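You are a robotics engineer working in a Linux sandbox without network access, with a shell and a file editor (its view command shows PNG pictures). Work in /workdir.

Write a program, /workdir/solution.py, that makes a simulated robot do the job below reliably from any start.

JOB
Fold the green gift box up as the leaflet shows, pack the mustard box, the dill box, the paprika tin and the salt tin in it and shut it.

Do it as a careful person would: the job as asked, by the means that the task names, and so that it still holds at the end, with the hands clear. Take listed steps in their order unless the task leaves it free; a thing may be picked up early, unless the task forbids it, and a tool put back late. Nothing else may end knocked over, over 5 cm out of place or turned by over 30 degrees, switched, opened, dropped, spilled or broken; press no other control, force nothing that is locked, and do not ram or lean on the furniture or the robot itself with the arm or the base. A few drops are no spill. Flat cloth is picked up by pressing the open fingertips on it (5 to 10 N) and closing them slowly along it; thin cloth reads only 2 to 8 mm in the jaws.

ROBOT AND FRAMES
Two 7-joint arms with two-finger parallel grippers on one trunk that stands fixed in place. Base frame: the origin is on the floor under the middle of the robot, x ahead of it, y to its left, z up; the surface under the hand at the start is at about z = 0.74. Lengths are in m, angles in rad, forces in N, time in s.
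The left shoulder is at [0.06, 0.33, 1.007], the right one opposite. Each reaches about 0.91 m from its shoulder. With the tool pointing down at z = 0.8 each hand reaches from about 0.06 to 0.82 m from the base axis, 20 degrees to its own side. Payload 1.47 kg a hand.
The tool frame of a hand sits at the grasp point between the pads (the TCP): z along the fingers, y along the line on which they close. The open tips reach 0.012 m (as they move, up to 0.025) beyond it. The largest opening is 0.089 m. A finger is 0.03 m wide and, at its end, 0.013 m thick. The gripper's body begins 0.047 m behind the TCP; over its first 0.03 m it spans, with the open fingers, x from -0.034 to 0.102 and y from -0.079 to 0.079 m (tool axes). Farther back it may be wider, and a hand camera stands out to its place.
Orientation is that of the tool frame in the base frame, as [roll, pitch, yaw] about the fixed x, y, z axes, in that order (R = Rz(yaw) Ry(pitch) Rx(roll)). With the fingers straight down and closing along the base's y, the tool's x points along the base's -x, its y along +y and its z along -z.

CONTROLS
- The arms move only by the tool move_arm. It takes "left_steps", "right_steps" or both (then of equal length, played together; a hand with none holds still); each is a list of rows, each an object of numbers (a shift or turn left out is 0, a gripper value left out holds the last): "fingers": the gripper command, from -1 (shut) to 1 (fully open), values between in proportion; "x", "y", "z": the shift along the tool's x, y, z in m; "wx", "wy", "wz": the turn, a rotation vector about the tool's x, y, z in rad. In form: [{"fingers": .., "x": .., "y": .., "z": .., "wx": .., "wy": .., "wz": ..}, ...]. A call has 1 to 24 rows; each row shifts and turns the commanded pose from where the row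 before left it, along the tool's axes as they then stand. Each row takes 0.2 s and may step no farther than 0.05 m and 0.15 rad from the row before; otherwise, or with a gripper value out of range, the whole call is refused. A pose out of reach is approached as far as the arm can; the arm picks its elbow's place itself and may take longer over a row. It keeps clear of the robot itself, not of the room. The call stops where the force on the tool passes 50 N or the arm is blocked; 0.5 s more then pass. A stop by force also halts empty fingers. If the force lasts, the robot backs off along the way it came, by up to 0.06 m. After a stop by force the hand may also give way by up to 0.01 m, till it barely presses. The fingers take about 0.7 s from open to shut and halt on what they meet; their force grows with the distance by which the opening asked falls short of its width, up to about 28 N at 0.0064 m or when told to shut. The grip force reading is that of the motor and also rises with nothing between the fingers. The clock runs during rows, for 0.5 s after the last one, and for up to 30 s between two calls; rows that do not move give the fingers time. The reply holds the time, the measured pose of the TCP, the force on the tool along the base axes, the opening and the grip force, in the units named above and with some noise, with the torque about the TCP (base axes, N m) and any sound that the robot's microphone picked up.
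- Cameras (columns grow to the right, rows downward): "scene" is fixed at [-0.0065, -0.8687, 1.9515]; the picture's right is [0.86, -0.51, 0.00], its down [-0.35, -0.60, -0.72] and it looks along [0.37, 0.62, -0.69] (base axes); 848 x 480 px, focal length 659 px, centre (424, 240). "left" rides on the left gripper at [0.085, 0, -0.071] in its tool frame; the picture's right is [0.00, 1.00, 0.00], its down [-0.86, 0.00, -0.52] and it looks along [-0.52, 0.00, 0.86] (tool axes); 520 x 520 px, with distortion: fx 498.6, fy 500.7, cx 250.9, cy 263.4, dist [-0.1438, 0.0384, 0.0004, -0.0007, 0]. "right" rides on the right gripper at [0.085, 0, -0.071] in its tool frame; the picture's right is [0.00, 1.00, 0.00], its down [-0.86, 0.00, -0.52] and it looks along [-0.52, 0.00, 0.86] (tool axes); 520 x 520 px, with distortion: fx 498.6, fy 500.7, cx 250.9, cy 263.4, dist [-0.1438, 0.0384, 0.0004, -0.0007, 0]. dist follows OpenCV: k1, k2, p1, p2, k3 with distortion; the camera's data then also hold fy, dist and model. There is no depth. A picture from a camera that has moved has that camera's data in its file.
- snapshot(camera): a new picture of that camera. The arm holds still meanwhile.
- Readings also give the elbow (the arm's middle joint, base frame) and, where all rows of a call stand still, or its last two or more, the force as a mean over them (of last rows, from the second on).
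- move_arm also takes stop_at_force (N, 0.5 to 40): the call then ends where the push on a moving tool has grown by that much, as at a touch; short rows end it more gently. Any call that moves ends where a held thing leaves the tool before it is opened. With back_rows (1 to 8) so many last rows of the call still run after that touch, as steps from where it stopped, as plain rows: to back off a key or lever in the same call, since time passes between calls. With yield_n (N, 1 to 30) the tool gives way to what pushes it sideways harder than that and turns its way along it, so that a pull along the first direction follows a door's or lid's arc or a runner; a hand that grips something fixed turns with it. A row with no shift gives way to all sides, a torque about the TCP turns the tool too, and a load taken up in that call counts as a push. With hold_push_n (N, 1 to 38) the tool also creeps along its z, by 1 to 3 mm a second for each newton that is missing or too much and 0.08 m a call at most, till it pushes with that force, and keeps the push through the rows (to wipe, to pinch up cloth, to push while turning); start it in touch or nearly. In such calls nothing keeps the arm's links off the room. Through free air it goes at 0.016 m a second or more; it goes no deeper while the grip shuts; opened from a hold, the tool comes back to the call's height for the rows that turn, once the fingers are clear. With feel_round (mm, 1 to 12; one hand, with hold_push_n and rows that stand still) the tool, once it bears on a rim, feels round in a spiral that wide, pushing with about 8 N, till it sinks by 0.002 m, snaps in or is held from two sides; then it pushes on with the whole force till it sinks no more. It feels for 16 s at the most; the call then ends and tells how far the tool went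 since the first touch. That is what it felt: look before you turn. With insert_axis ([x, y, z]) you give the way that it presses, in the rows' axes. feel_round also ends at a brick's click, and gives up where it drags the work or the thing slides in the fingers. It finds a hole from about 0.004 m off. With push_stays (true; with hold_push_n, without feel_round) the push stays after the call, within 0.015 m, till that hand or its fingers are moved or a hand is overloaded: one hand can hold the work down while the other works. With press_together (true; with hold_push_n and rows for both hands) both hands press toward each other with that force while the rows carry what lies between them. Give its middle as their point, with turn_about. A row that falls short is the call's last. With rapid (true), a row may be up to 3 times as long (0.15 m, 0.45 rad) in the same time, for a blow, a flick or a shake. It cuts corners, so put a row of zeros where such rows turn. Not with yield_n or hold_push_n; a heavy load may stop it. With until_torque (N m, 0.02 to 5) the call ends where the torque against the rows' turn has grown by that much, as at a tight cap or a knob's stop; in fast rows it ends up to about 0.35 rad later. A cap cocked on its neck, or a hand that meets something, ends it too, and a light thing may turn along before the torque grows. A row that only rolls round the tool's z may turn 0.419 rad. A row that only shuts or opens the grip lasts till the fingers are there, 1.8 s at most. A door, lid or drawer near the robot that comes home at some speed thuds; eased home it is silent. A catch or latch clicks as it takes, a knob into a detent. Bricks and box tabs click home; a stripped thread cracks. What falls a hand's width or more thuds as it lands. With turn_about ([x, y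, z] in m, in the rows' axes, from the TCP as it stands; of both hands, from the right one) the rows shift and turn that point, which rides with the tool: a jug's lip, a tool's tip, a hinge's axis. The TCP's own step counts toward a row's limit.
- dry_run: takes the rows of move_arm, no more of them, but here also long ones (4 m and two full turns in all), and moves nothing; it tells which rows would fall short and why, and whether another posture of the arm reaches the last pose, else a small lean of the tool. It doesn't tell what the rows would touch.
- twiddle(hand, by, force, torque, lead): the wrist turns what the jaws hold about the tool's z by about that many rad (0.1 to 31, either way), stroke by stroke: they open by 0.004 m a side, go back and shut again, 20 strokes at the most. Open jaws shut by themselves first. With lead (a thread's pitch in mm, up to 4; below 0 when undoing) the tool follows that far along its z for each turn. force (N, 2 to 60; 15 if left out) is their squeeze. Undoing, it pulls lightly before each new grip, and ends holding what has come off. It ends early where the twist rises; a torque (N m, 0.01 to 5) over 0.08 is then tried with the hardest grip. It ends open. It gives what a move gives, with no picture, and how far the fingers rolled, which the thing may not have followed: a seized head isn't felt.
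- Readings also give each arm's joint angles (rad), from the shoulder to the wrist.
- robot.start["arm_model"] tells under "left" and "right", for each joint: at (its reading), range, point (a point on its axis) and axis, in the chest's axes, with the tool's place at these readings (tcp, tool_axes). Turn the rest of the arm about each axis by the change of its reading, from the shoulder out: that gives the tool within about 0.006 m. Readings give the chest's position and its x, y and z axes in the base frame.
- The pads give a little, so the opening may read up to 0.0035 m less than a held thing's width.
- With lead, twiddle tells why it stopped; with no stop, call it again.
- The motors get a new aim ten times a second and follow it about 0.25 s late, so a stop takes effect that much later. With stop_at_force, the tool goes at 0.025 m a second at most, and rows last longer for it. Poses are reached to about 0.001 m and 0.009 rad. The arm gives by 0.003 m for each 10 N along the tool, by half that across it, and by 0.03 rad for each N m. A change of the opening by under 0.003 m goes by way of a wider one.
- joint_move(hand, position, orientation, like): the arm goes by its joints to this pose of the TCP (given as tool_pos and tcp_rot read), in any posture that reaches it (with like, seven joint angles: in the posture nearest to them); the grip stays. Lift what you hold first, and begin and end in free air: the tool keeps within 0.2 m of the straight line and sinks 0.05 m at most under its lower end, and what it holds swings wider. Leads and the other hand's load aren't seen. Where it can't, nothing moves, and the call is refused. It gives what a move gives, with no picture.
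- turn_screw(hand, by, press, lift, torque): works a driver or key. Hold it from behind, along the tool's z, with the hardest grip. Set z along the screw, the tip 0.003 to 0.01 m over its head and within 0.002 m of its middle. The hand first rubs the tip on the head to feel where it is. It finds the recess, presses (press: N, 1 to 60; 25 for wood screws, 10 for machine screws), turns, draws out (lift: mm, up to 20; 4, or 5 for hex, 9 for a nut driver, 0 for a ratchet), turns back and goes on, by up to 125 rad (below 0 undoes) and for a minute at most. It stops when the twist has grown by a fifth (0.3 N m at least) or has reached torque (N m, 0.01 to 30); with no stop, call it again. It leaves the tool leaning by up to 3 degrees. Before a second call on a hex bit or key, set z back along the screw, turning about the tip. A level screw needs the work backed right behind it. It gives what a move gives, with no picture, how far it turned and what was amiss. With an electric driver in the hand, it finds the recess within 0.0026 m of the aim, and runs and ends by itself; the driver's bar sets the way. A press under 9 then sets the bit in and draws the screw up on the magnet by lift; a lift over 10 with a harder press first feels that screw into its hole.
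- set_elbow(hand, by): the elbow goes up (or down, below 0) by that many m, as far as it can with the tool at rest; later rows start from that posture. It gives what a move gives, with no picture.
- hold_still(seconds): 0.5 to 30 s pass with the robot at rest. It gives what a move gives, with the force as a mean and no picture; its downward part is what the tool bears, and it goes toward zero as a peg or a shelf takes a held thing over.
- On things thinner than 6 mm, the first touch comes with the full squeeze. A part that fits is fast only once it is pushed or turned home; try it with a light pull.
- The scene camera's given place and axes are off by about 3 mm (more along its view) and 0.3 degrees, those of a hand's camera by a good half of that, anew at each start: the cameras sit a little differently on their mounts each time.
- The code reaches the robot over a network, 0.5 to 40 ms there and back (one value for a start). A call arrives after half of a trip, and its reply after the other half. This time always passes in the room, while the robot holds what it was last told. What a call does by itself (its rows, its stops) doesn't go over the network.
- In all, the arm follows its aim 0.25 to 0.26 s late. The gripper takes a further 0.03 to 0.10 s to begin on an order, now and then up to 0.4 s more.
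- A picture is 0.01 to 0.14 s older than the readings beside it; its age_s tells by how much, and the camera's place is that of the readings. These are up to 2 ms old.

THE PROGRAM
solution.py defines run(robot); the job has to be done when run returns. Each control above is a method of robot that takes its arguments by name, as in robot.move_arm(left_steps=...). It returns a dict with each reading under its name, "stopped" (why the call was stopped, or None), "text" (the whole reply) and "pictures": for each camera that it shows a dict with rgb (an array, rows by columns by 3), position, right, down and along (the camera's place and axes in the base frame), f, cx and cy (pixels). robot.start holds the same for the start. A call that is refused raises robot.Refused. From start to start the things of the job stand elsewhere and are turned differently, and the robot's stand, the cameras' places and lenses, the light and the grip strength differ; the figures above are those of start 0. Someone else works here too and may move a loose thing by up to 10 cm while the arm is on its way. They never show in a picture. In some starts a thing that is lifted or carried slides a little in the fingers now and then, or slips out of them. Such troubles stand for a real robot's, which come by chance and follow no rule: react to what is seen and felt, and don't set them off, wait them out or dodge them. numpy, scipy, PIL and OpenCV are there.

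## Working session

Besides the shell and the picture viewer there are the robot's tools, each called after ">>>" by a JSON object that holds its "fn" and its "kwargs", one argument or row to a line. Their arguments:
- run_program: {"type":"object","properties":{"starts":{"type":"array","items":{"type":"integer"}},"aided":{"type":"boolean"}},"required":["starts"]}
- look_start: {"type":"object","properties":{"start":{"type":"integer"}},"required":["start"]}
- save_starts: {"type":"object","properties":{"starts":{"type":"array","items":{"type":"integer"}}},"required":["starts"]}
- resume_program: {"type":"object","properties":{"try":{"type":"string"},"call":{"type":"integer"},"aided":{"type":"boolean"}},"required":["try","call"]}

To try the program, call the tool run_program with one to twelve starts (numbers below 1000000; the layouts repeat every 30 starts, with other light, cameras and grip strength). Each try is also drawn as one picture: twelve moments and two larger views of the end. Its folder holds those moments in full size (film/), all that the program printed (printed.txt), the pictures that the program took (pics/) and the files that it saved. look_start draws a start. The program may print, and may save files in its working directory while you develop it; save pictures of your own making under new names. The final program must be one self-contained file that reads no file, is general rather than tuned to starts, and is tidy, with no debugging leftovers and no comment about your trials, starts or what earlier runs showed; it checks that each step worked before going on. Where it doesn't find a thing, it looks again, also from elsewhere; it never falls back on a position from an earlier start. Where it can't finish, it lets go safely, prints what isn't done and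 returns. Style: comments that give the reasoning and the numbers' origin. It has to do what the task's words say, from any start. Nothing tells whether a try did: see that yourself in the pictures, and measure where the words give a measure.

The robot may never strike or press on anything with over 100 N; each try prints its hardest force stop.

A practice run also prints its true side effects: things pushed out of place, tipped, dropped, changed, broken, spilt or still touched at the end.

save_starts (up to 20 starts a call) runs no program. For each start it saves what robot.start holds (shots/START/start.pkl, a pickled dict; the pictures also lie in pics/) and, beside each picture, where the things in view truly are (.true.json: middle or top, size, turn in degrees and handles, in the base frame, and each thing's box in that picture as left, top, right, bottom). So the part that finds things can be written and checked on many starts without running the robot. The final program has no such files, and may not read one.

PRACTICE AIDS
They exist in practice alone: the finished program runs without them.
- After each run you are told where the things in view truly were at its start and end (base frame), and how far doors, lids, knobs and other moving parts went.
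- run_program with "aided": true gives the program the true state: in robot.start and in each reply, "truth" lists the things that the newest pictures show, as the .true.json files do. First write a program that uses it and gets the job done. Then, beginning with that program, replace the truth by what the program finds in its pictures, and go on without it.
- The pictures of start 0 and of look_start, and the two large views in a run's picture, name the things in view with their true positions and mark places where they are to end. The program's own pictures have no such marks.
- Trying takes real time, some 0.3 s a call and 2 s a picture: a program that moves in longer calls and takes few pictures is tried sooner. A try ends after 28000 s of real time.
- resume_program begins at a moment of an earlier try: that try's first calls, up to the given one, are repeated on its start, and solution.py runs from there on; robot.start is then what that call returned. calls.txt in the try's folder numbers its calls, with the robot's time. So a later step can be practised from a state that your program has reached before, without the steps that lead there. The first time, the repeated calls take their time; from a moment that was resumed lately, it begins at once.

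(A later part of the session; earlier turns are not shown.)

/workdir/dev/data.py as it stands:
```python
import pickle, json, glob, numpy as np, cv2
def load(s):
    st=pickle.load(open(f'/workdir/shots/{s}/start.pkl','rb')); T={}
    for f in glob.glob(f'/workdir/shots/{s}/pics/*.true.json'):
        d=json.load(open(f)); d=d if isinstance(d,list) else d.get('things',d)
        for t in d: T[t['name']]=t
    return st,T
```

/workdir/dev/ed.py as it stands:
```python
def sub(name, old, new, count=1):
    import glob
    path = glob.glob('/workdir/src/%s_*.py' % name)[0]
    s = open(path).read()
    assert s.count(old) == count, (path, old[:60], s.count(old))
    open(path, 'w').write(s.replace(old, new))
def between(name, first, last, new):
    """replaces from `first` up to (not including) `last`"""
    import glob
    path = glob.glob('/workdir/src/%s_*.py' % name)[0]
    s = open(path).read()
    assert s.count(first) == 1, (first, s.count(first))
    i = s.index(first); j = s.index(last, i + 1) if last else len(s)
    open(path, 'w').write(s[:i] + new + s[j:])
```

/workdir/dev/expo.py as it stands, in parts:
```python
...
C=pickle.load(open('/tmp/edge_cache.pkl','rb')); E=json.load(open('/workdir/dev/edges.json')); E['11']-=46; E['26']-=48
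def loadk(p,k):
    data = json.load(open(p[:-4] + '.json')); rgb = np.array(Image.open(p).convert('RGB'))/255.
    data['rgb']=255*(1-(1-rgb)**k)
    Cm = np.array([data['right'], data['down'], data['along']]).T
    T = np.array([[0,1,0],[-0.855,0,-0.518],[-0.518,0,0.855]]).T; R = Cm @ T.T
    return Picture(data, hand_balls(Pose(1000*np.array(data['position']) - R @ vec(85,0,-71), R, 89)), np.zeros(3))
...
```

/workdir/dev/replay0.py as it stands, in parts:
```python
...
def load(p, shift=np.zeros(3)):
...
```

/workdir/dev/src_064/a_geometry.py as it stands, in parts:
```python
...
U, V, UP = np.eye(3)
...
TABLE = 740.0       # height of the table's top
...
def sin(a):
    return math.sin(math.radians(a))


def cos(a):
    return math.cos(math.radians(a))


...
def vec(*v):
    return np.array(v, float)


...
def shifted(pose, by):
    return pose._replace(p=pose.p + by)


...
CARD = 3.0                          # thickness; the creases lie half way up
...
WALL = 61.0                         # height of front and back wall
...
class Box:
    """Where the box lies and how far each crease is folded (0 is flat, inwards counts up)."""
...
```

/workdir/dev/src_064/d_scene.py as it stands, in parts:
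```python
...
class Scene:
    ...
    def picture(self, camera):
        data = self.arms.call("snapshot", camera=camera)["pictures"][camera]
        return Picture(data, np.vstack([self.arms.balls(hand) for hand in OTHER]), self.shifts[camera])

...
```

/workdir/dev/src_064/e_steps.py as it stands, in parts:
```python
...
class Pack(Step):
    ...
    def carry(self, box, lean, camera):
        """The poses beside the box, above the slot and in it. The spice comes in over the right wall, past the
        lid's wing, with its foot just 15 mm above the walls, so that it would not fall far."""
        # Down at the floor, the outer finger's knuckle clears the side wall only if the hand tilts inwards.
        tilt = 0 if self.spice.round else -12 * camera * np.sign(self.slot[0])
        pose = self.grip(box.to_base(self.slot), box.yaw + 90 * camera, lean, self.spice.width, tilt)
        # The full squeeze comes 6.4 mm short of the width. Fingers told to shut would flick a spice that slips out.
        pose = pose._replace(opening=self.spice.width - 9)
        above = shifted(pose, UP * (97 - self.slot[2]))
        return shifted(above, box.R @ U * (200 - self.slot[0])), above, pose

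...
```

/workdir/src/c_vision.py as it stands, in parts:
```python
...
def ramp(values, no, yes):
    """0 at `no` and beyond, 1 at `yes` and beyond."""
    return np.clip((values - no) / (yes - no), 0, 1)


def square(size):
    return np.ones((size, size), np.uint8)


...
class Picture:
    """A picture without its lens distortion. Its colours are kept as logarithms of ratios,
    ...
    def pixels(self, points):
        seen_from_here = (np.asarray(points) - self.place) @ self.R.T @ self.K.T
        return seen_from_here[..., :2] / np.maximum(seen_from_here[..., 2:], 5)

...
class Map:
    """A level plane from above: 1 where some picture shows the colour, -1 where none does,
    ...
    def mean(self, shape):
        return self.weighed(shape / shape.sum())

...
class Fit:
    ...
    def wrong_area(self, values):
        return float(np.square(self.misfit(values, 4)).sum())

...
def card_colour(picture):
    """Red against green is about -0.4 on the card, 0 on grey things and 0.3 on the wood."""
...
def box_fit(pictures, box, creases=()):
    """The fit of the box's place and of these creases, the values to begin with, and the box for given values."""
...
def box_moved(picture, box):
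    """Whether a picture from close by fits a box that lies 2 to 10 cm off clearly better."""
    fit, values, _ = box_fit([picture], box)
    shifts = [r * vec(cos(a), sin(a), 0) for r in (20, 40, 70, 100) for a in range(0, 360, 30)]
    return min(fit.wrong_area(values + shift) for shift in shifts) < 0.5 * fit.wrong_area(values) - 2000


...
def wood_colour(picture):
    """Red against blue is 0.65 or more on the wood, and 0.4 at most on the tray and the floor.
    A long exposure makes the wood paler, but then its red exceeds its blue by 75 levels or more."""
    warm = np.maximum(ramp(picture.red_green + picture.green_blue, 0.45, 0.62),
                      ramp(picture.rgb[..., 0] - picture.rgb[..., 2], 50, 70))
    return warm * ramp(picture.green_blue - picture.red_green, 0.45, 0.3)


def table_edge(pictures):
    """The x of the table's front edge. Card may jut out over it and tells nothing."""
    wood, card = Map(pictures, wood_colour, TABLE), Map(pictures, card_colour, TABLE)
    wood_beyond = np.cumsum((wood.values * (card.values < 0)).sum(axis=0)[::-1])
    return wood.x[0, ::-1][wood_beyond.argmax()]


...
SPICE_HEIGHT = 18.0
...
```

```bash
cd /workdir; python - <<'EOF'
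from PIL import Image, ImageDraw
ns=['342_right','349_right','353_right','365_right','368_left','372_right']
im=Image.new('RGB',(1200,800))
for i,n in enumerate(ns):
    I=Image.open(f'/workdir/runs/052_start144/pics/{n}.png').convert('RGB').resize((400,400)); ImageDraw.Draw(I).text((5,5),n); im.paste(I,(400*(i%3),400*(i//3)))
im.save('/tmp/m.png')
EOF
ls dev | tr '\n' ' '; diff dev/e_topple.py src/e_steps.py | head -150
```

```text
comp.py d_steps_old.py data.py e1.py e2.py e3.py e4.py e5.py e6.py e7.py e_topple.py ed.py edge_cache.py edge_data.py edge_stats.py edges.json edges.py expo.py fake.py fk.py grid.py hand.py inhand.py kp.py lay.py lg.sh lib0.py lib1.py m.png m144.png mk.sh mkres.py model.txt mont.py o1.txt o2.txt ortho.png ortho.py ortho_raw.png pl.sh plan.py planA.py replay0.py res.py res.sh sheet.py sheet0.png sheet12.png sheet18.png sheet24.png sheet6.png smoke_exp.py solution_052.py solution_060.py solution_064.py src_026 src_029 src_031 src_033 src_034 src_036 src_039 src_042 src_046 src_050 src_051 src_052 src_060 src_064 src_pre_scene src_vis1 sum.sh t_all.py t_arm.py t_dark.py t_elbow.py t_gap.py t_gap2.py t_inbox.py t_lid.py t_lid2.py t_over.py t_pack.py t_raise.py t_rim.py t_roll.sh t_salt.py t_shut.py t_st.py t_up.py t_up2.py t_up3.py t_way.py t_way2.py top.py v0.py vv.py x1.py x2.py x3.py x4.py x5.py x6.py x7.py x_cur.py x_drag.py x_fix.py x_fix2.py x_jm.py x_probe.py x_room.py x_sab.py x_sab2.py x_sab3.py x_short.py x_top.py z_dev_old.py 519d518
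<         self.brought = False        # whether it has been carried up to the box
521c520,521
<         self.upended = None         # its place, if it has fallen into the box and does not lie flat
---
>         self.wedged = False         # whether it may have fallen into the gap by the right wall
>         self.fished = False         # whether it has been set in its slot from there
530,531d529
<         if self.upended is not None:
<             return TABLE + CARD + 2 * self.spice.outline.max()
575,576c573,574
<             for heading, tilt in itertools.product(headings, (0, -12, 12, -24, 24) if self.in_box else (0,)):
<                 pose = self.grip(vec(*place[:2], self.top), heading, lean, opening, tilt, depth - abs(tilt) / 4)
---
>             for heading, tilt in itertools.product(headings, (0, -12, 12) if self.in_box else (0,)):
>                 pose = self.grip(vec(*place[:2], self.top), heading, lean, opening, tilt, depth)
584,595d581
<     def drag(self, place, shift):
<         """Presses the fingertips lightly on the spice's top, and shifts them."""
<         scene, arms, way = self.scene, self.arms, self.plan(place, 12, 0)
<         if way is None:
<             raise Failed(f"the {self.spice_name} cannot be got at")
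<         scene.go("right", shifted(way[0], 60 * UP))
<         scene.busy.add("right")
<         arms.move("right", [shifted(way[0], 6 * UP)], 20)
<         arms.push("right", [arms.aim["right"]] * 14, -3 * UP)
<         arms.push("right", [shifted(arms.aim["right"], shift * k / 12) for k in range(1, 13)], -3 * UP)
<         self.rise()
< 
597c583,584
<         """Drags the spice to the nearest place where it can be taken."""
---
>         """Drags the spice, with the fingertips pressed lightly on its top, to the nearest place where it can be taken."""
>         scene, arms, way = self.scene, self.arms, self.plan(place, 12, 0)
606c593
<         if shift is None or self.in_box:    # card holds it back more than the fingertips can pull
---
>         if way is None or shift is None or self.in_box:     # card holds it back more than the fingertips can pull
608,614c595,600
<         self.drag(place, shift)
< 
<     def topple(self):
<         """Tips the upended spice away from the nearest wall, where it would stand in the way of a flap of the lid."""
<         at = self.box.from_base(self.upended)
<         inwards = self.box.R @ min((U, -U, V, -V), key=lambda way: way @ at + np.abs(way) @ (HALF_U, HALF_V, 0))
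<         self.drag(self.upended + 4 * inwards, TOPPLE * inwards)
---
>         scene.go("right", shifted(way[0], 60 * UP))
>         scene.busy.add("right")
>         arms.move("right", [shifted(way[0], 6 * UP)], 20)
>         arms.push("right", [arms.aim["right"]] * 8, -3 * UP)
>         arms.push("right", [shifted(arms.aim["right"], shift * k / 12) for k in range(1, 13)], -3 * UP)
>         self.rise()
645,646c631,635
<             # A last look from close by, as the spice may have been moved meanwhile.
<             seen = search_spice(scene.picture("right"), self.spice, self.top, thought, 25)
---
>             # A last look from close by, as the spice may have been moved meanwhile. The walls hide one that is in the box.
>             picture = scene.picture("right")
>             if self.in_box and box_moved(picture, self.box):
>                 raise Failed("the box is no longer where it was")
>             seen = thought if self.in_box else search_spice(picture, self.spice, self.top, thought, 25)
668a658,659
>         if self.wedged:
>             return self.fish_out()
670,671d660
<         if self.upended is not None:
<             return self.topple()
680d668
<             self.brought = True
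687a676,677
>             else:       # the hand stops up to 40 mm after the slip
>                 self.wedged = self.spice.round and self.box.from_base(arms.tip("right"))[0] < HALF_U
690a681,705
>     def fish_out(self):
>         """Takes a tin from the gap by the right wall to its slot. Its metal mirrors the card there, so it is felt for.
> 
>         Whether it stands on its edge or leans on its neighbour, its rim can be taken along the wall, 25 mm up.
>         Tipped on by 40 degrees, it falls flat when it is let go; the arm can only tip it towards the front."""
>         scene, arms, box, squeeze = self.scene, self.arms, self.box, self.spice.width - 9
>         self.wedged = False
>         upright = box.pose((70, self.slot[1], 20), -UP, U, self.spice.width + 14)       # 3 mm off the wall
>         lifted = shifted(upright, 55 * UP)._replace(opening=squeeze)
>         turned, tipped = (box.pose((*self.slot[:2], 75), leaning(-V, angle), V, squeeze) for angle in (15, 40))
>         if scene.effort("right", [upright, lifted, turned, tipped]) == math.inf:
>             raise Failed(f"the {self.spice_name} cannot be got at")
>         scene.go("right", shifted(upright, 70 * UP))
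>         scene.busy.add("right")
>         arms.move("right", [shifted(upright, 47 * UP)], 20)
>         arms.touch("right", upright, 4)
>         arms.grip("right", squeeze)
>         if not self.is_held():
>             raise Failed(f"the {self.spice_name} is not in the gap by the wall")
>         arms.move("right", [lifted, turned, tipped], 12, holding=True)
>         self.fished = arms.touch("right", shifted(tipped, -52 * UP))
>         arms.grip("right", self.spice.width + 9)
>         self.rise()
>         scene.spices.pop(self.spice_name, None)
> 
698c713
<     def out_of_the_way(self, outline):
---
>     def out_of_the_way(self, place):
701c716,717
<         u, v, _ = outline.T
---
>         outline = np.pad(self.spice.outline, ((0, 0), (0, 1))) @ turn(UP, place[2]).T + (*place[:2], TABLE)
>         u, v, _ = self.box.from_base(outline).T
706,719c722,726
<         scene, name, picture = self.scene, self.spice_name, self.scene.survey("right")
<         top = TABLE + self.slot[2]
<         seen = search_spice(picture, self.spice, top, self.box.origin, 90)
<         if seen is None or any(np.abs(self.box.from_base(seen)[:2]) > (HALF_U, HALF_V)):
<             if self.upended is not None:    # once tipped, it may well lie on its face
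<                 return self.corrections > 0
<             if self.brought:
<                 self.upended = search_upended(picture, SPICES[name], self.box, scene.packed.values())
<             self.in_box = self.upended is not None
<             return False
<         self.in_box, self.upended = True, None
<         outline = self.box.from_base(np.pad(self.spice.outline, ((0, 0), (0, 1))) @ turn(UP, seen[2]).T + (*seen[:2], top))
<         if self.corrections < 2 and not self.out_of_the_way(outline):
<             scene.spices[name] = seen
---
>         scene, picture = self.scene, self.scene.survey("right")
>         seen = search_spice(picture, self.spice, TABLE + self.slot[2], self.box.origin, 90)
>         self.in_box = seen is not None and all(np.abs(self.box.from_base(seen)[:2]) < (HALF_U, HALF_V))
>         if self.in_box and self.corrections < 2 and not self.out_of_the_way(seen):
>             scene.spices[self.spice_name] = seen
721,722c728
<         scene.packed[name] = outline
<         return True
---
>         return self.in_box or self.fished       # a tin that was fished out may lie with its label down
```

View /tmp/m.png

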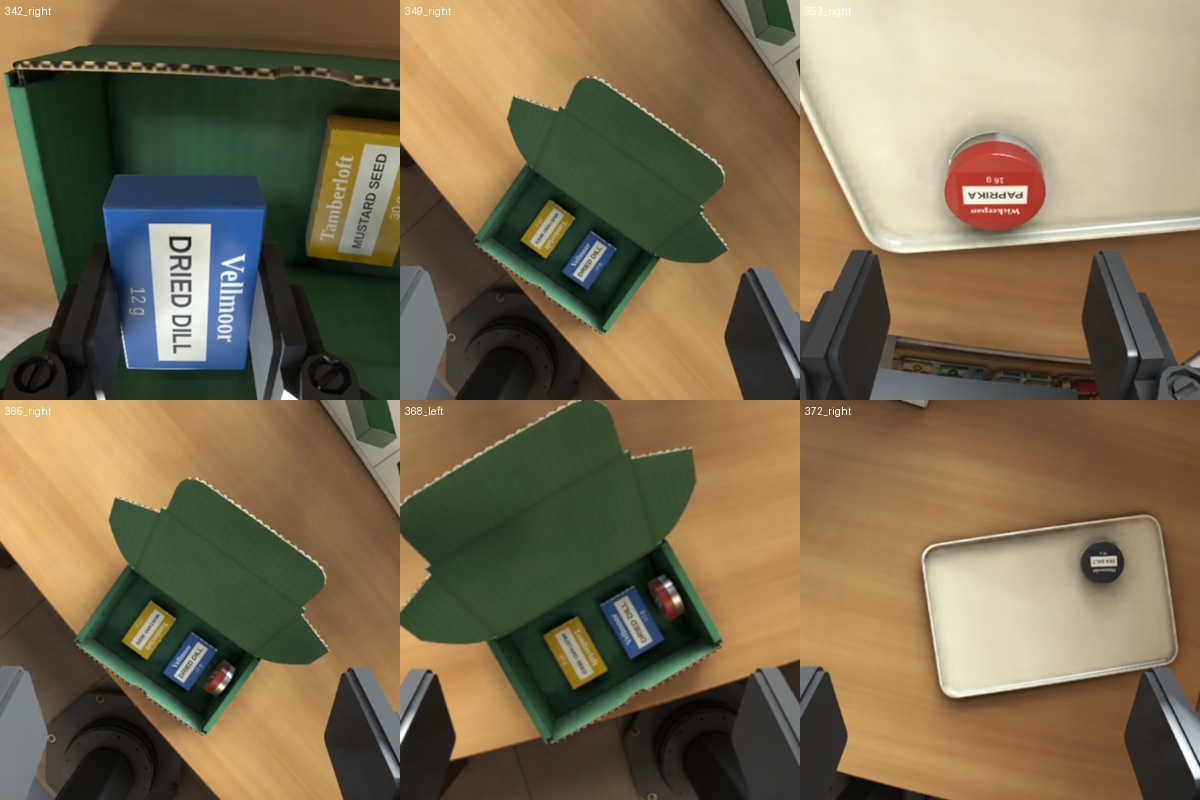

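```bash
cd /workdir; cat > /tmp/pnp.py <<'EOF'
import sys; sys.path.insert(0,'/workdir/dev')
from replay0 import *
def measure(p,col):
    P=load(p); m=np.uint8(col(P)>0.5)
    # the white label inside the coloured face
    m=cv2.morphologyEx(m,cv2.MORPH_CLOSE,square(5))
    cs,h=cv2.findContours(m,cv2.RETR_CCOMP,cv2.CHAIN_APPROX_NONE)
    holes=[c for c,hh in zip(cs,h[0]) if hh[3]>=0 and cv2.contourArea(c)>5000] if h is not None else []
    if not holes: return None
    c=cv2.convexHull(max(holes,key=cv2.contourArea)); q=cv2.approxPolyDP(c,12,True)[:,0].astype(float)
    if len(q)!=4: return None
    q=q[np.argsort(q[:,1])]; top=q[:2][np.argsort(q[:2,0])]; bot=q[2:][np.argsort(q[2:,0])]; q=np.vstack([top,bot])
    if abs(q[:,0].mean()-250)>25: return None
    obj=np.array([(-8,28,0),(8,28,0),(-8,-28,0),(8,-28,0)],float)
    ok,r,t=cv2.solvePnP(obj,q,P.K,None,flags=cv2.SOLVEPNP_IPPE); R=cv2.Rodrigues(r)[0]
    cor=np.array([(x,y,z) for x in(-21,21) for y in(-33,33) for z in(0,-18)],float)
    W=(cor@R.T+t.ravel())@P.R+P.place
    return W[:,2].min()-TABLE, W[:,2].mean()-TABLE, np.linalg.norm(t)
for d in sorted(glob.glob('/workdir/runs/0[56][0-4]_start*')):
    out=[]
    for p in sorted(glob.glob(d+'/pics/*_right.png')):
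        j=json.load(open(p[:-4]+'.json'))
        if 0.89<j['position'][2]<0.97 and j['position'][1]>0 and int(os.path.basename(p)[:3])>250:
            for n,col in(('m',mustard_colour),('d',dill_colour)):
                r=measure(p,col)
                if r and r[2]<160: out.append('%s low %.0f mid %.0f'%(n,r[0],r[1]))
    if out: print(d[-12:],' | '.join(out))
EOF
OMP_NUM_THREADS=1 python /tmp/pnp.py
```

```text
050_start120 m low 74 mid 86 | d low 67 mid 80
050_start121 m low 77 mid 89 | d low 77 mid 90
050_start122 m low 73 mid 86 | d low 72 mid 86
050_start125 m low 73 mid 85 | d low 71 mid 85
050_start126 m low 69 mid 82 | d low 68 mid 81
050_start127 m low 74 mid 87 | d low 72 mid 86
050_start128 d low 72 mid 84
050_start129 m low 72 mid 85 | d low 69 mid 83
050_start130 m low 76 mid 88 | d low 66 mid 81
050_start131 m low 77 mid 91
051_start132 m low 71 mid 85 | d low 71 mid 83
051_start133 m low 70 mid 83 | d low 69 mid 82
051_start134 m low 74 mid 87 | d low 76 mid 89
051_start135 m low 76 mid 89 | d low 76 mid 88
051_start136 m low 75 mid 89 | d low 71 mid 85
051_start137 m low 74 mid 87 | d low 69 mid 82
051_start138 m low 75 mid 88 | d low 67 mid 82
051_start139 d low 68 mid 82
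051_start140 m low 76 mid 89
051_start141 m low 74 mid 87 | d low 70 mid 84
051_start142 m low 76 mid 88 | d low 70 mid 86
051_start143 m low 74 mid 87 | d low 69 mid 85
052_start144 m low 74 mid 87 | d low 74 mid 87
052_start145 m low 73 mid 85 | d low 71 mid 87
052_start146 d low 74 mid 87
052_start147 m low 73 mid 87 | d low 66 mid 82
052_start148 m low 73 mid 86 | d low 68 mid 82
052_start149 m low 75 mid 90 | d low 76 mid 89
052_start150 m low 76 mid 89 | d low 68 mid 81
052_start151 d low 75 mid 88
052_start152 d low 66 mid 79
052_start153 m low 69 mid 82 | d low 71 mid 83
052_start154 d low 73 mid 86
052_start160 m low 72 mid 85 | d low 71 mid 86
060_start155 m low 73 mid 86 | d low 72 mid 85
060_start156 d low 71 mid 85
060_start157 m low 69 mid 82 | d low 73 mid 86
060_start158 d low 72 mid 84
060_start159 m low 74 mid 87 | d low 71 mid 84
060_start161 m low 74 mid 86 | d low 71 mid 84
060_start162 m low 76 mid 89 | d low 76 mid 88
060_start163 m low 68 mid 81 | d low 70 mid 82
060_start165 m low 72 mid 85 | d low 70 mid 85
060_start166 m low 73 mid 85 | d low 71 mid 84
060_start167 d low 70 mid 83
/062_start11 m low 79 mid 92 | m low 76 mid 87 | m low 75 mid 86 | d low 73 mid 85 | d low 75 mid 88 | d low 76 mid 91
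s/062_start8 m low 74 mid 86 | m low 76 mid 87 | d low 73 mid 86 | d low 74 mid 83 | d low 75 mid 85
/063_start16 m low 75 mid 88 | m low 77 mid 87 | d low 74 mid 86
/063_start17 d low 70 mid 83 | d low 70 mid 80
/063_start18 m low 69 mid 83 | m low 73 mid 84 | d low 65 mid 80
/063_start19 m low 69 mid 82 | d low 72 mid 83
/063_start20 m low 75 mid 87 | m low 77 mid 89 | d low 76 mid 89
/063_start21 m low 72 mid 84 | d low 69 mid 84
/063_start22 d low 69 mid 82
/063_start23 m low 71 mid 84 | d low 67 mid 82 | d low 72 mid 82
064_start170 m low 77 mid 90 | d low 75 mid 89
064_start171 m low 76 mid 89 | d low 69 mid 84
064_start172 d low 72 mid 85
064_start173 m low 64 mid 78
064_start174 d low 76 mid 88
064_start175 d low 69 mid 83
064_start176 m low 79 mid 91 | d low 75 mid 87
064_start177 m low 73 mid 85 | d low 74 mid 87
064_start178 m low 72 mid 87 | d low 71 mid 84
064_start179 m low 79 mid 92 | d low 71 mid 83
```

```bash
cd /workdir/dev; python - <<'EOF'
from ed import *
sub('e','''        lid's wing, with its foot just 15 mm above the walls, so that it would not fall far."""''','''        lid's wing, with its foot 30 mm above the walls: one that has slid or tipped in the fingers hangs up to
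        20 mm lower and must not shove the box along, and one that slips out should not fall far."""''')
sub('e','above = shifted(pose, UP * (97 - self.slot[2]))','above = shifted(pose, UP * (CARD + WALL + 30 + SPICE_HEIGHT + 3 - self.slot[2]))')
sub('c','''    """Whether a picture from close by fits a box that lies 2 to 10 cm off clearly better."""''','''    """Whether a picture from close by fits a box that lies 2 to 14 cm off clearly better."""''')
sub('c','for r in (20, 40, 70, 100) for a','for r in (20, 40, 70, 100, 140) for a')
sub('c','''    """The x of the table's front edge. Card may jut out over it and tells nothing."""
    wood, card = Map(pictures, wood_colour, TABLE), Map(pictures, card_colour, TABLE)
''','''    """The x of the table's front edge. Card may jut out over it and tells nothing.
    Wood in full light may be bleached of its colour, while the floor's red stays under 170."""
    wood = Map(pictures, lambda picture: np.maximum(wood_colour(picture), ramp(picture.rgb[..., 0], 210, 235)), TABLE)
    card = Map(pictures, card_colour, TABLE)
''')
EOF
cd /workdir; cat > /tmp/t.py <<'EOF'
import sys; sys.path.insert(0,'/workdir/dev')
from expo import *
for k in (1,1.6,2.2):
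    bad=[]
    for n,(p,b) in sorted(C.items()):
        e=table_edge([loadk(q,k) for q in p])-E[str(n%30)]
        if abs(e)>14: bad.append((n,int(e)))
    print(k,bad,flush=True)
mx=[]
for n,(p,b) in sorted(C.items()):
    e=E[str(n%30)]
    for q in p:
        P=load(q); x,y=np.meshgrid(np.arange(200,e-25,4.),np.arange(-300,520,4.))
        px=P.pixels(np.dstack([x,y,np.full(x.shape,TABLE)])).round().astype(int)
        ok=(px>15).all(2)&(px<505).all(2); px=np.clip(px,0,519); g=lambda a:a[px[...,1],px[...,0]]
        ok&=(g(P.seen)>0)&(g(card_colour(P))==0)
        if ok.sum()>50: mx.append((round(float(np.percentile(g(P.rgb[...,0])[ok],95))),n))
print('floor red p95',sorted(mx)[-8:])
EOF
cat > /tmp/t2.py <<'EOF'
import sys; sys.path.insert(0,'/workdir/dev')
from replay0 import *
F={**dict.fromkeys(['front','back',('outer',1),('outer',-1),('strip',1),('strip',-1),('inner',1),('inner',-1)],90),**{(e+' ear',s):90 for e in('front','back') for s in(-1,1)},'lid':-41}
t=time.time(); print('173 moved:',box_moved(load('/workdir/runs/064_start173/pics/306_right.png'),Box(525.6,139.8,-90.8,F)),time.time()-t)
# false alarms on the close pictures of logged runs
n=0;hits=[]
for d in sorted(glob.glob('/workdir/runs/060_start*')+glob.glob('/workdir/runs/051_start*')):
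    kept = pickle.load(open(d + '/kept.pkl', 'rb'))
    pics = sorted(p for p in glob.glob(d + '/pics/*.png') if not os.path.basename(p).startswith('000'))
    if len(pics)!=len(kept): continue
    for k,p in zip(kept,pics):
        if k['via'][0] in('reach','act') and k['state']['box']:
            data = json.load(open(p[:-4] + '.json')); data['rgb'] = np.array(Image.open(p).convert('RGB'))
            pic=Picture(data,k['balls'],k['state']['shifts'][k['camera']]); box=Box(*k['state']['box'])
            fit,values,_=box_fit([pic],box); w0=fit.wrong_area(values); n+=1
            if w0<4000: continue
            w=[min(fit.wrong_area(values+r*vec(cos(a),sin(a),0)) for a in range(0,360,30)) for r in(20,40,70,100,140)]
            old,new=min(w[:4])<0.5*w0-2000,min(w)<0.5*w0-2000
            if old or new: hits.append((d[-12:],k['step'],k['via'][0],old,new))
print(n,hits)
EOF
(OMP_NUM_THREADS=1 python /tmp/t.py > /tmp/e1.txt 2>&1 & OMP_NUM_THREADS=1 python /tmp/t2.py > /tmp/e2.txt 2>&1; wait); cat /tmp/e1.txt /tmp/e2.txt
```

```text
1 []
1.6 [(120, 15)]
2.2 [(120, 15)]
floor red p95 [(117, 176), (118, 23), (118, 27), (120, 6), (121, 121), (139, 129), (152, 6), (152, 129)]
173 moved: True 0.26546192169189453
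374 []
```

```bash
cd /workdir/dev; python - <<'EOF'
from ed import *
sub('e','with its foot 30 mm above the walls','with its foot 33 mm above the walls')
sub('e','(CARD + WALL + 30 + SPICE_HEIGHT + 3 - self.slot[2])','(CARD + WALL + 33 + SPICE_HEIGHT - self.slot[2])')
EOF
cd /workdir; cat src/[a-f]_*.py > solution.py; diff dev/solution_064.py solution.py; (OMP_NUM_THREADS=1 timeout 560 python dev/plan.py $(seq 0 2 28) > /tmp/p1.txt 2>&1 & OMP_NUM_THREADS=1 timeout 560 python dev/plan.py $(seq 1 2 29) > /tmp/p2.txt 2>&1; wait); cat /tmp/p1.txt /tmp/p2.txt | sed 's/\[[0-9]*s\]//g' | cut -c1-230
```

```text
748c748
<     """Whether a picture from close by fits a box that lies 2 to 10 cm off clearly better."""
---
>     """Whether a picture from close by fits a box that lies 2 to 14 cm off clearly better."""
750c750
<     shifts = [r * vec(cos(a), sin(a), 0) for r in (20, 40, 70, 100) for a in range(0, 360, 30)]
---
>     shifts = [r * vec(cos(a), sin(a), 0) for r in (20, 40, 70, 100, 140) for a in range(0, 360, 30)]
772,773c772,776
<     """Red against blue is 0.65 or more on the wood, and 0.4 at most on the tray and the floor."""
<     return ramp(picture.red_green + picture.green_blue, 0.45, 0.62) * ramp(picture.green_blue - picture.red_green, 0.45, 0.3)
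---
>     """Red against blue is 0.65 or more on the wood, and 0.4 at most on the tray and the floor.
>     A long exposure makes the wood paler, but then its red exceeds its blue by 75 levels or more."""
>     warm = np.maximum(ramp(picture.red_green + picture.green_blue, 0.45, 0.62),
>                       ramp(picture.rgb[..., 0] - picture.rgb[..., 2], 50, 70))
>     return warm * ramp(picture.green_blue - picture.red_green, 0.45, 0.3)
777,778c780,783
<     """The x of the table's front edge. Card may jut out over it and tells nothing."""
<     wood, card = Map(pictures, wood_colour, TABLE), Map(pictures, card_colour, TABLE)
---
>     """The x of the table's front edge. Card may jut out over it and tells nothing.
>     Wood in full light may be bleached of its colour, while the floor's red stays under 170."""
>     wood = Map(pictures, lambda picture: np.maximum(wood_colour(picture), ramp(picture.rgb[..., 0], 210, 235)), TABLE)
>     card = Map(pictures, card_colour, TABLE)
1584c1589,1590
<         lid's wing, with its foot just 15 mm above the walls, so that it would not fall far."""
---
>         lid's wing, with its foot 33 mm above the walls: one that has slid or tipped in the fingers hangs up to
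>         20 mm lower and must not shove the box along, and one that slips out should not fall far."""
1590c1596
<         above = shifted(pose, UP * (97 - self.slot[2]))
---
>         above = shifted(pose, UP * (CARD + WALL + 33 + SPICE_HEIGHT - self.slot[2]))
  J7 left t187 [-0.47  0.46  0.    2.33  0.74  1.34 -2.87]
  J7 left t188 [-0.46  0.46  0.    2.31  0.75  1.34 -2.86]
  J7 left t188 [-0.45  0.47  0.    2.29  0.75  1.34 -2.85]
0 t730 cpu18 l a45>40 c1 H(65,29) az30 l40 c1 LiftBa-1@95,140,0 FoldEa-1@95,140,-105 FoldEa+1@95,200,-75 m18 d0 p-12 s18 BendLi+1@95,140,-90 shut0 
2 t727 cpu15 l a45>40 c1 H(65,29) az30 l40 c1 LiftBa-1@95,140,-0 FoldEa-1@95,240,-90 Pack+1@95,140,-90 m-12 d0 p0 s0 shut0 
  J7 left t187 [-0.46  0.48 -0.    2.28  0.75  1.35 -2.85]
4 t730 cpu19 r a45>-40 c-1 H(48,28) az30 l25 c1 LiftBa-1@95,140,0 FoldEa-1@95,140,-105 FoldEa+1@95,140,-75 m18 d0 p18 s18 BendLi+1@95,140,-90 shut0 
6 t727 cpu14 no(594,296,-31)(6, 70) r a-45>-40 c1 H(-65,29) az150 l40 c1 LiftBa-1@95,140,0 FoldEa-1@95,160,-90 m18 d-12 p0 s-12 shut0 
8 t712 cpu13 l a45>40 c1 H(65,29) az30 l40 c1 LiftBa-1@95,140,0 FoldEa-1@95,200,-90 m-12 d-12 p0 s18 shut30 
10 t729 cpu17 l a25>-40 c1 H(62,35) az0 l32 c1 LiftBa-1@95,140,-0 FoldEa-1@75,200,-90 LiftSi+1@95,180,-105 Pack+1@95,140,-90 m18 d18 p18 s18 BendLi+1@95,140,-97 shut0 
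  J7 left t189 [-0.46  0.46  0.    2.31  0.75  1.34 -2.86]
  J7 left t190 [-0.46  0.47  0.    2.29  0.75  1.35 -2.85]
12 t721 cpu19 r a-25>40 c1 H(-30,29) az150 l40 c1 LiftBa-1@95,140,0 FoldEa-1@95,140,-105 FoldEa+1@95,180,-75 m18 d0 p18 s18 BendLi+1@95,140,-90 shut0 
  J7 left t185 [-0.54  0.4   0.    2.43  0.92  1.26 -2.86]
  J7 left t185 [-0.53  0.41  0.    2.41  0.93  1.26 -2.85]
14 t711 cpu10 l a45>40 c1 H(65,29) az30 l40 c1 LiftBa-1@95,140,0 FoldEa-1@95,180,-90 m-12 d-12 p18 s-12 shut0 
  J7 left t186 [-0.47  0.46  0.    2.32  0.74  1.34 -2.87]
  J7 left t187 [-0.46  0.47  0.    2.3   0.75  1.34 -2.86]
  J7 left t187 [-0.45  0.48  0.    2.29  0.75  1.35 -2.85]
16 t736 cpu18 r a45>-40 c-1 H(48,28) az30 l25 c1 LiftBa-1@95,140,0 FoldEa-1@95,140,-105 FoldEa+1@75,280,-75 m18 d18 p18 s18 BendLi+1@95,140,-90 shut0 
18 t725 cpu16 r a-25>40 c-1 H(-29,29) az150 l32 c1 LiftBa-1@95,140,0 FoldEa-1@95,140,-90 m18 d18 p0 s-12 BendLi+1@95,120,-97 shut0 
  J7 left t188 [-0.42  0.38  0.    2.47  1.03  1.22 -2.86]
  J7 left t189 [-0.42  0.39  0.    2.45  1.03  1.22 -2.85]
20 t714 cpu12 r a-25>40 c1 H(-30,29) az150 l40 c1 LiftBa-1@95,140,-0 FoldEa-1@95,140,-90 m18 d0 p0 s0 shut0 
22 t727 cpu15 r a-25>40 c-1 H(-34,24) az120 l32 c1 LiftBa-1@95,140,0 FoldEa-1@75,240,-90 Pack+1@95,140,-90 m-12 d0 p0 s-12 shut0 
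  J7 left t187 [-0.47  0.46  0.    2.31  0.74  1.34 -2.86]
  J7 left t188 [-0.46  0.47  0.    2.3   0.75  1.34 -2.86]
24 t737 cpu18 l a25>-40 c1 H(62,35) az0 l32 c1 LiftBa-1@95,140,0 FoldEa-1@95,140,-105 FoldEa+1@95,200,-75 m18 d0 p-12 s18 BendLi+1@95,140,-90 shut0 
  J7 left t184 [-0.46  0.47  0.    2.29  0.75  1.35 -2.86]
26 t738 cpu21 r a25>-40 c-1 H(29,29) az30 l32 c1 LiftBa-1@95,140,-0 FoldEa-1@95,140,-105 FoldEa+1@95,200,-75 m18 d0 p-12 s-12 BendLi+1@95,140,-90 shut0 
  J7 left t185 [-0.46  0.48  0.    2.28  0.75  1.35 -2.85]
28 t723 cpu21 l a25>-40 c1 H(34,25) az60 l40 c1 LiftBa-1@95,140,-0 FoldEa-1@95,140,-105 FoldEa+1@95,140,-75 m18 d0 p18 s18 BendLi+1@95,140,-90 shut0 
  J7 left t193 [-0.46  0.48  0.    2.28  0.75  1.35 -2.85]
1 t745 cpu19 r a-25>40 c-1 H(-29,29) az150 l32 c1 LiftBa-1@95,140,-0 FoldEa-1@95,140,-105 FoldEa+1@95,220,-75 m18 d-12 p-12 s-12 BendLi+1@95,140,-90 shut0 
  J7 left t195 [-0.46  0.47  0.    2.3   0.75  1.34 -2.86]
  J7 left t195 [-0.45  0.48  0.    2.28  0.75  1.35 -2.85]
3 t733 cpu18 l a45>-40 c-1 H(53,23) az60 l25 c1 LiftBa-1@95,140,-0 FoldEa-1@95,140,-105 FoldEa+1@95,120,-75 m18 d0 p18 s18 BendLi+1@95,140,-90 shut0 
  J7 left t191 [-0.42  0.38  0.    2.47  1.03  1.22 -2.86]
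  J7 left t192 [-0.42  0.39  0.    2.45  1.03  1.22 -2.85]
5 t721 cpu14 r a-45>40 c-1 H(-48,28) az150 l25 c1 LiftBa-1@95,140,0 FoldEa-1@95,140,-90 m18 d0 p0 s0 shut0 
  J7 left t202 [-0.85  0.41  0.    2.41  0.88  1.28 -2.86]
  J7 left t202 [-0.84  0.42  0.    2.39  0.88  1.28 -2.85]
7 t755 cpu13 no(575,325,-86)(6, 70) l a25>-40 c1 H(62,35) az-0 l32 c1 LiftBa-1@95,180,-0 FoldEa-1@95,320,-75 FoldEa+1@75,280,-90 Pack+1@75,180,-90 m18 d0 p0 s18 shut0 
  J7 left t190 [-0.48  0.39  0.    2.45  0.98  1.24 -2.86]
  J7 left t191 [-0.48  0.4   0.    2.44  0.98  1.24 -2.85]
9 t703 cpu13 r a-25>40 c-1 H(-34,24) az120 l32 c1 LiftBa-1@95,140,0 FoldEa-1@95,160,-90 m-12 d18 p18 s18 shut0 
  J7 left t193 [-0.46  0.47  0.    2.29  0.75  1.35 -2.86]
11 t731 cpu19 l a45>-40 c-1 H(60,21) az90 l25 c1 LiftBa-1@95,140,0 FoldEa-1@95,140,-105 FoldEa+1@95,140,-75 m18 d0 p18 s18 BendLi+1@95,140,-90 shut0 
  J7 left t192 [-0.79  0.4   0.    2.37  0.69  1.36 -2.88]
  J7 left t192 [-0.75  0.41  0.    2.41  0.73  1.31 -2.9 ]
  J7 left t193 [-0.74  0.42  0.    2.4   0.74  1.31 -2.89]
  J7 left t193 [-0.73  0.42  0.    2.38  0.75  1.32 -2.89]
  J7 left t193 [-0.72  0.43  0.    2.37  0.76  1.32 -2.88]
  J7 left t193 [-0.71  0.44  0.    2.35  0.76  1.33 -2.87]
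  J7 left t194 [-0.71  0.45  0.    2.33  0.76  1.33 -2.86]
  J7 left t194 [-0.7   0.46  0.    2.31  0.76  1.34 -2.86]
13 t757 cpu15 l a25>-40 c1 H(62,35) az-0 l32 c1 LiftBa-1@95,140,0 FoldEa-1@95,240,-90 LiftSi+1@95,300,-90 Pack+1@95,140,-90 m-12 d0 p0 s0 shut0 
15 t722 cpu14 l a45>40 c1 H(65,29) az30 l40 c1 LiftBa-1@95,140,0 FoldEa-1@95,240,-90 Pack+1@95,140,-90 m18 d18 p0 s0 shut0 
  J7 left t181 [-0.42  0.39  0.    2.46  1.03  1.22 -2.85]
17 t713 cpu14 l a45>40 c1 H(65,29) az30 l40 c1 LiftBa-1@95,140,0 FoldEa-1@95,140,-90 m-12 d0 p0 s0 shut0 
  J7 left t186 [-0.46  0.48  0.    2.29  0.75  1.35 -2.85]
19 t733 cpu19 l a45>40 c1 H(65,29) az30 l40 c1 LiftBa-1@95,140,0 FoldEa-1@95,140,-105 FoldEa+1@95,200,-75 m18 d0 p18 s-12 BendLi+1@95,140,-90 shut0 
  J7 left t191 [-0.48  0.39  0.    2.46  0.97  1.24 -2.86]
  J7 left t192 [-0.48  0.4   0.    2.44  0.98  1.24 -2.86]
21 t717 cpu14 r a-45>40 c-1 H(-48,28) az150 l25 c1 LiftBa-1@95,140,0 FoldEa-1@95,160,-90 m-12 d18 p18 s-12 shut0 
  J7 left t185 [-0.43  0.37  0.    2.48  1.03  1.22 -2.87]
  J7 left t186 [-0.42  0.38  0.    2.47  1.03  1.22 -2.86]
23 t711 cpu11 l a25>-40 c1 H(62,35) az0 l32 c1 LiftBa-1@95,140,0 FoldEa-1@95,140,-90 m18 d18 p0 s0 shut0 
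25 t771 cpu22 no(598,339,-68)(6, 70) no(558,269,-68)(6, 70) no(558,269,-68)(1, 65) no(558,269,-68)(6, 70) no(558,269,-68)(1, 65) l a25>-40 c1 H(64,38) az-15 l40 c1 LiftBa-1@95,160,0 FoldEa-1@95,300,-75 FoldEa+1@75,300,-90 LiftSi+1
  J7 left t198 [-0.7   0.45  0.    2.34  0.77  1.32 -2.86]
  J7 left t199 [-0.69  0.46  0.    2.32  0.78  1.33 -2.86]
27 t723 cpu15 no(559,319,-82)(6, 70) l a45>40 c1 H(65,29) az30 l40 c1 LiftBa-1@95,180,0 FoldEa-1@75,240,-90 Pack+1@95,140,-90 m18 d18 p18 s0 shut0 
29 t712 cpu17 r a-45>-40 c1 H(-65,29) az150 l40 c1 LiftBa-1@95,140,-0 FoldEa-1@95,140,-90 m18 d-12 p0 s18 BendLi+1@95,140,-97 shut0 
```

```bash
cd /workdir/dev; python - <<'EOF'
from ed import *
sub('e','''in the fingers hangs up to
        20 mm lower and''','''in the fingers may hang
        20 mm lower and''')
EOF
cd /workdir; cat src/[a-f]_*.py > solution.py; cp solution.py dev/solution_065.py; rm -rf dev/src_065; cp -r src dev/src_065; python -c "import ast;ast.parse(open('solution.py').read())"
```

```text
(no output)
```

>>> {"fn": "run_program", "kwargs": {
  "starts": [180,181,182,183,184,185,186,187,188,189,190,191]
}}

```text
start 180: the program ran to its end; ended at 768 s after 427 calls; force stops 0; side effects: none; picture: runs/065_start180/film.png
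truly, at the start (base frame, m): green gift box middle [0.528, 0.245, 0.741], turned -97.0 degrees; mustard box middle [0.737, -0.185, 0.753], turned -148.0 degrees; green gift box inside top [0.532, 0.244, 0.743], turned -97.0 degrees; dill box middle [0.595, -0.175, 0.753], turned -148.0 degrees; paprika tin middle [0.631, -0.242, 0.753], turned -157.0 degrees; salt tin middle [0.7, -0.118, 0.753], turned -157.0 degrees; green gift box right front ear middle [0.427, 0.137, 0.741], turned to -0.0 degrees (shut 90.0, open 0.0); green gift box front wall middle [0.442, 0.256, 0.741], turned to 0.0 degrees (shut 90.0, open 0.0); green gift box right outer wall middle [0.511, 0.117, 0.741], turned to -0.0 degrees (shut 90.0, open 0.0); green gift box right wall top middle [0.507, 0.083, 0.741], turned to 0.0 degrees (shut 90.0, open 0.0); green gift box right inner wall middle [0.502, 0.05, 0.741], turned to 0.0 degrees (shut 90.0, open 0.0); green gift box right back ear middle [0.597, 0.115, 0.741], turned to 0.0 degrees (shut 90.0, open 0.0); green gift box back wall middle [0.614, 0.234, 0.741], turned to -0.0 degrees (shut 90.0, open 0.0); green gift box left front ear middle [0.458, 0.375, 0.741], turned to -0.0 degrees (shut 90.0, open 0.0); green gift box left outer wall middle [0.544, 0.373, 0.741], turned to -0.0 degrees (shut 90.0, open 0.0); seasoning tray middle [0.666, -0.18, 0.746], turned -151.0 degrees
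truly, at the end (base frame, m): green gift box middle [0.481, 0.141, 0.741], turned -92.0 degrees; green gift box left wall top middle [0.485, 0.236, 0.803], turned to 85.2 degrees (shut 90.0, open 0.0); green gift box left outer wall middle [0.485, 0.239, 0.772], turned to 89.6 degrees (shut 90.0, open 0.0); green gift box left inner wall middle [0.485, 0.232, 0.773], turned to 94.1 degrees (shut 90.0, open 0.0); green gift box left lid wing middle [0.485, 0.222, 0.778], turned to 103.1 degrees (shut 90.0, open 0.0); red napkin middle [0.566, -0.646, 0.762]; green gift box lid middle [0.481, 0.141, 0.8], turned to 91.1 degrees (shut 90.0, open 0.0); green gift box front wall middle [0.424, 0.143, 0.772], turned to 89.1 degrees (shut 90.0, open 0.0); green gift box tuck flap middle [0.427, 0.143, 0.771], turned to 88.5 degrees (shut 90.0, open 0.0); green gift box back wall middle [0.537, 0.139, 0.772], turned to 91.3 degrees (shut 90.0, open 0.0)
truly, parts that move: green gift box right front ear turns from 90 (shut) to 0 (open) degrees: -0 at the start, -45.4 to 152.3 on the way, 89.5 at the end; green gift box front wall turns from 90 (shut) to 0 (open) degrees: 0 at the start, 0 to 151.7 on the way, 89.1 at the end; green gift box right outer wall turns from 90 (shut) to 0 (open) degrees: -0 at the start, -0.1 to 90.4 on the way, 89.6 at the end; green gift box right wall top turns from 90 (shut) to 0 (open) degrees: 0 at the start, 0 to 88.3 on the way, 79.5 at the end; green gift box right inner wall turns from 90 (shut) to 0 (open) degrees: 0 at the start, 0 to 109.6 on the way, 99.7 at the end; green gift box right back ear turns from 90 (shut) to 0 (open) degrees: 0 at the start, -78.7 to 154.5 on the way, 89.5 at the end; green gift box back wall turns from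 90 (shut) to 0 (open) degrees: -0 at the start, -0 to 162.5 on the way, 91.3 at the end; green gift box left front ear turns from 90 (shut) to 0 (open) degrees: -0 at the start, -45.4 to 151.7 on the way, 89.5 at the end
The box is folded, packed and shut.

start 181: the program ran to its end; ended at 829 s after 462 calls; force stops 2, the hardest at 50 N; side effects: none; picture: runs/065_start181/film.png
truly, at the start (base frame, m): green gift box middle [0.494, 0.258, 0.741], turned -70.0 degrees; mustard box middle [0.482, -0.303, 0.753], turned 72.0 degrees; green gift box inside top [0.498, 0.26, 0.743], turned -70.0 degrees; dill box middle [0.596, -0.218, 0.753], turned 72.0 degrees; paprika tin middle [0.525, -0.191, 0.753], turned 63.0 degrees; salt tin middle [0.553, -0.33, 0.753], turned 63.0 degrees; seasoning tray middle [0.539, -0.26, 0.746], turned 69.0 degrees; green gift box right front ear middle [0.455, 0.116, 0.741], turned to -0.0 degrees (shut 90.0, open 0.0); green gift box front wall middle [0.413, 0.228, 0.741], turned to 0.0 degrees (shut 90.0, open 0.0); green gift box right outer wall middle [0.539, 0.137, 0.741], turned to -0.0 degrees (shut 90.0, open 0.0); green gift box right wall top middle [0.551, 0.105, 0.741], turned to 0.0 degrees (shut 90.0, open 0.0); green gift box right inner wall middle [0.562, 0.074, 0.741], turned to 0.0 degrees (shut 90.0, open 0.0); green gift box right back ear middle [0.616, 0.175, 0.741], turned to 0.0 degrees (shut 90.0, open 0.0); green gift box left front ear middle [0.373, 0.341, 0.741], turned to -0.0 degrees (shut 90.0, open 0.0); green gift box back wall middle [0.576, 0.288, 0.741], turned to -0.0 degrees (shut 90.0, open 0.0); green gift box left outer wall middle [0.45, 0.379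, 0.741], turned to -0.0 degrees (shut 90.0, open 0.0)
truly, at the end (base frame, m): green gift box middle [0.481, 0.143, 0.741], turned -91.0 degrees; green gift box left wall top middle [0.483, 0.238, 0.803], turned to 82.7 degrees (shut 90.0, open 0.0); green gift box left outer wall middle [0.483, 0.242, 0.772], turned to 89.6 degrees (shut 90.0, open 0.0); green gift box left inner wall middle [0.483, 0.235, 0.773], turned to 96.6 degrees (shut 90.0, open 0.0); green gift box left lid wing middle [0.483, 0.225, 0.779], turned to 103.0 degrees (shut 90.0, open 0.0); seasoning tray middle [0.539, -0.26, 0.746], turned 69.0 degrees; green gift box lid middle [0.482, 0.143, 0.801], turned to 89.9 degrees (shut 90.0, open 0.0); green gift box tuck flap middle [0.427, 0.144, 0.773], turned to 89.7 degrees (shut 90.0, open 0.0); green gift box front wall middle [0.424, 0.144, 0.772], turned to 89.1 degrees (shut 90.0, open 0.0); red napkin middle [0.566, -0.696, 0.762]; green gift box back wall middle [0.537, 0.143, 0.772], turned to 91.3 degrees (shut 90.0, open 0.0)
truly, parts that move: green gift box right front ear turns from 90 (shut) to 0 (open) degrees: -0 at the start, -27.9 to 151.7 on the way, 89.5 at the end; green gift box front wall turns from 90 (shut) to 0 (open) degrees: 0 at the start, 0 to 147 on the way, 89.1 at the end; green gift box right outer wall turns from 90 (shut) to 0 (open) degrees: -0 at the start, -0 to 90.4 on the way, 89.6 at the end; green gift box right wall top turns from 90 (shut) to 0 (open) degrees: 0 at the start, -0.1 to 81.4 on the way, 80.3 at the end; green gift box right inner wall turns from 90 (shut) to 0 (open) degrees: 0 at the start, -0.1 to 110.6 on the way, 98.9 at the end; green gift box right back ear turns from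 90 (shut) to 0 (open) degrees: 0 at the start, -77.2 to 153.5 on the way, 89.5 at the end; green gift box left front ear turns from 90 (shut) to 0 (open) degrees: -0 at the start, -27.9 to 155.6 on the way, 89.5 at the end; green gift box back wall turns from 90 (shut) to 0 (open) degrees: -0 at the start, -0 to 162 on the way, 91.3 at the end
The box is folded, packed and shut.

start 182: the program ran to its end; ended at 714 s after 396 calls; force stops 1, the hardest at 50 N; side effects: none; picture: runs/065_start182/film.png
truly, at the start (base frame, m): green gift box middle [0.598, 0.139, 0.741], turned -125.0 degrees; mustard box middle [0.549, -0.161, 0.753], turned 5.0 degrees; green gift box inside top [0.601, 0.137, 0.743], turned -125.0 degrees; dill box middle [0.672, -0.232, 0.753], turned 5.0 degrees; paprika tin middle [0.669, -0.156, 0.753], turned -4.0 degrees; salt tin middle [0.552, -0.237, 0.753], turned -4.0 degrees; green gift box front wall middle [0.527, 0.188, 0.741], turned to 0.0 degrees (shut 90.0, open 0.0); green gift box right front ear middle [0.459, 0.089, 0.741], turned to -0.0 degrees (shut 90.0, open 0.0); green gift box left front ear middle [0.596, 0.286, 0.741], turned to -0.0 degrees (shut 90.0, open 0.0); green gift box right outer wall middle [0.525, 0.033, 0.741], turned to -0.0 degrees (shut 90.0, open 0.0); green gift box left outer wall middle [0.672, 0.245, 0.741], turned to -0.0 degrees (shut 90.0, open 0.0); green gift box back wall middle [0.67, 0.089, 0.741], turned to -0.0 degrees (shut 90.0, open 0.0); green gift box right wall top middle [0.505, 0.005, 0.741], turned to 0.0 degrees (shut 90.0, open 0.0); green gift box left wall top middle [0.691, 0.273, 0.741], turned to 0.0 degrees (shut 90.0, open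 0.0); green gift box right back ear middle [0.6, -0.008, 0.741], turned to 0.0 degrees (shut 90.0, open 0.0); green gift box right inner wall middle [0.486, -0.022, 0.741], turned to 0.0 degrees (shut 90.0, open 0.0)
truly, at the end (base frame, m): green gift box middle [0.536, 0.131, 0.741], turned -90.0 degrees; green gift box left wall top middle [0.536, 0.226, 0.803], turned to 83.2 degrees (shut 90.0, open 0.0); green gift box left outer wall middle [0.536, 0.23, 0.772], turned to 89.6 degrees (shut 90.0, open 0.0); green gift box left inner wall middle [0.536, 0.222, 0.773], turned to 96.0 degrees (shut 90.0, open 0.0); green gift box left lid wing middle [0.536, 0.213, 0.779], turned to 103.1 degrees (shut 90.0, open 0.0); green gift box lid middle [0.536, 0.131, 0.801], turned to 90.4 degrees (shut 90.0, open 0.0); green gift box front wall middle [0.479, 0.131, 0.772], turned to 89.1 degrees (shut 90.0, open 0.0); green gift box tuck flap middle [0.482, 0.131, 0.772], turned to 89.2 degrees (shut 90.0, open 0.0); seasoning tray middle [0.611, -0.196, 0.746], turned 2.0 degrees
truly, parts that move: green gift box front wall turns from 90 (shut) to 0 (open) degrees: 0 at the start, 0 to 152.7 on the way, 89.1 at the end; green gift box right front ear turns from 90 (shut) to 0 (open) degrees: -0 at the start, -51.1 to 155.9 on the way, 89.5 at the end; green gift box left front ear turns from 90 (shut) to 0 (open) degrees: -0 at the start, -51.1 to 153.4 on the way, 89.5 at the end; green gift box right outer wall turns from 90 (shut) to 0 (open) degrees: -0 at the start, -0 to 90.4 on the way, 89.6 at the end; green gift box left outer wall turns from 90 (shut) to 0 (open) degrees: -0 at the start, -1.7 to 90.4 on the way, 89.6 at the end; green gift box back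 wall turns from 90 (shut) to 0 (open) degrees: -0 at the start, -0 to 162.5 on the way, 91.3 at the end; green gift box right wall top turns from 90 (shut) to 0 (open) degrees: 0 at the start, 0 to 97.6 on the way, 82.6 at the end; green gift box left wall top turns from 90 (shut) to 0 (open) degrees: 0 at the start, -0.1 to 99.4 on the way, 83.2 at the end
The box is folded, packed and shut.

start 183: the program ran to its end; ended at 739 s after 401 calls; force stops 0; side effects: none; picture: runs/065_start183/film.png
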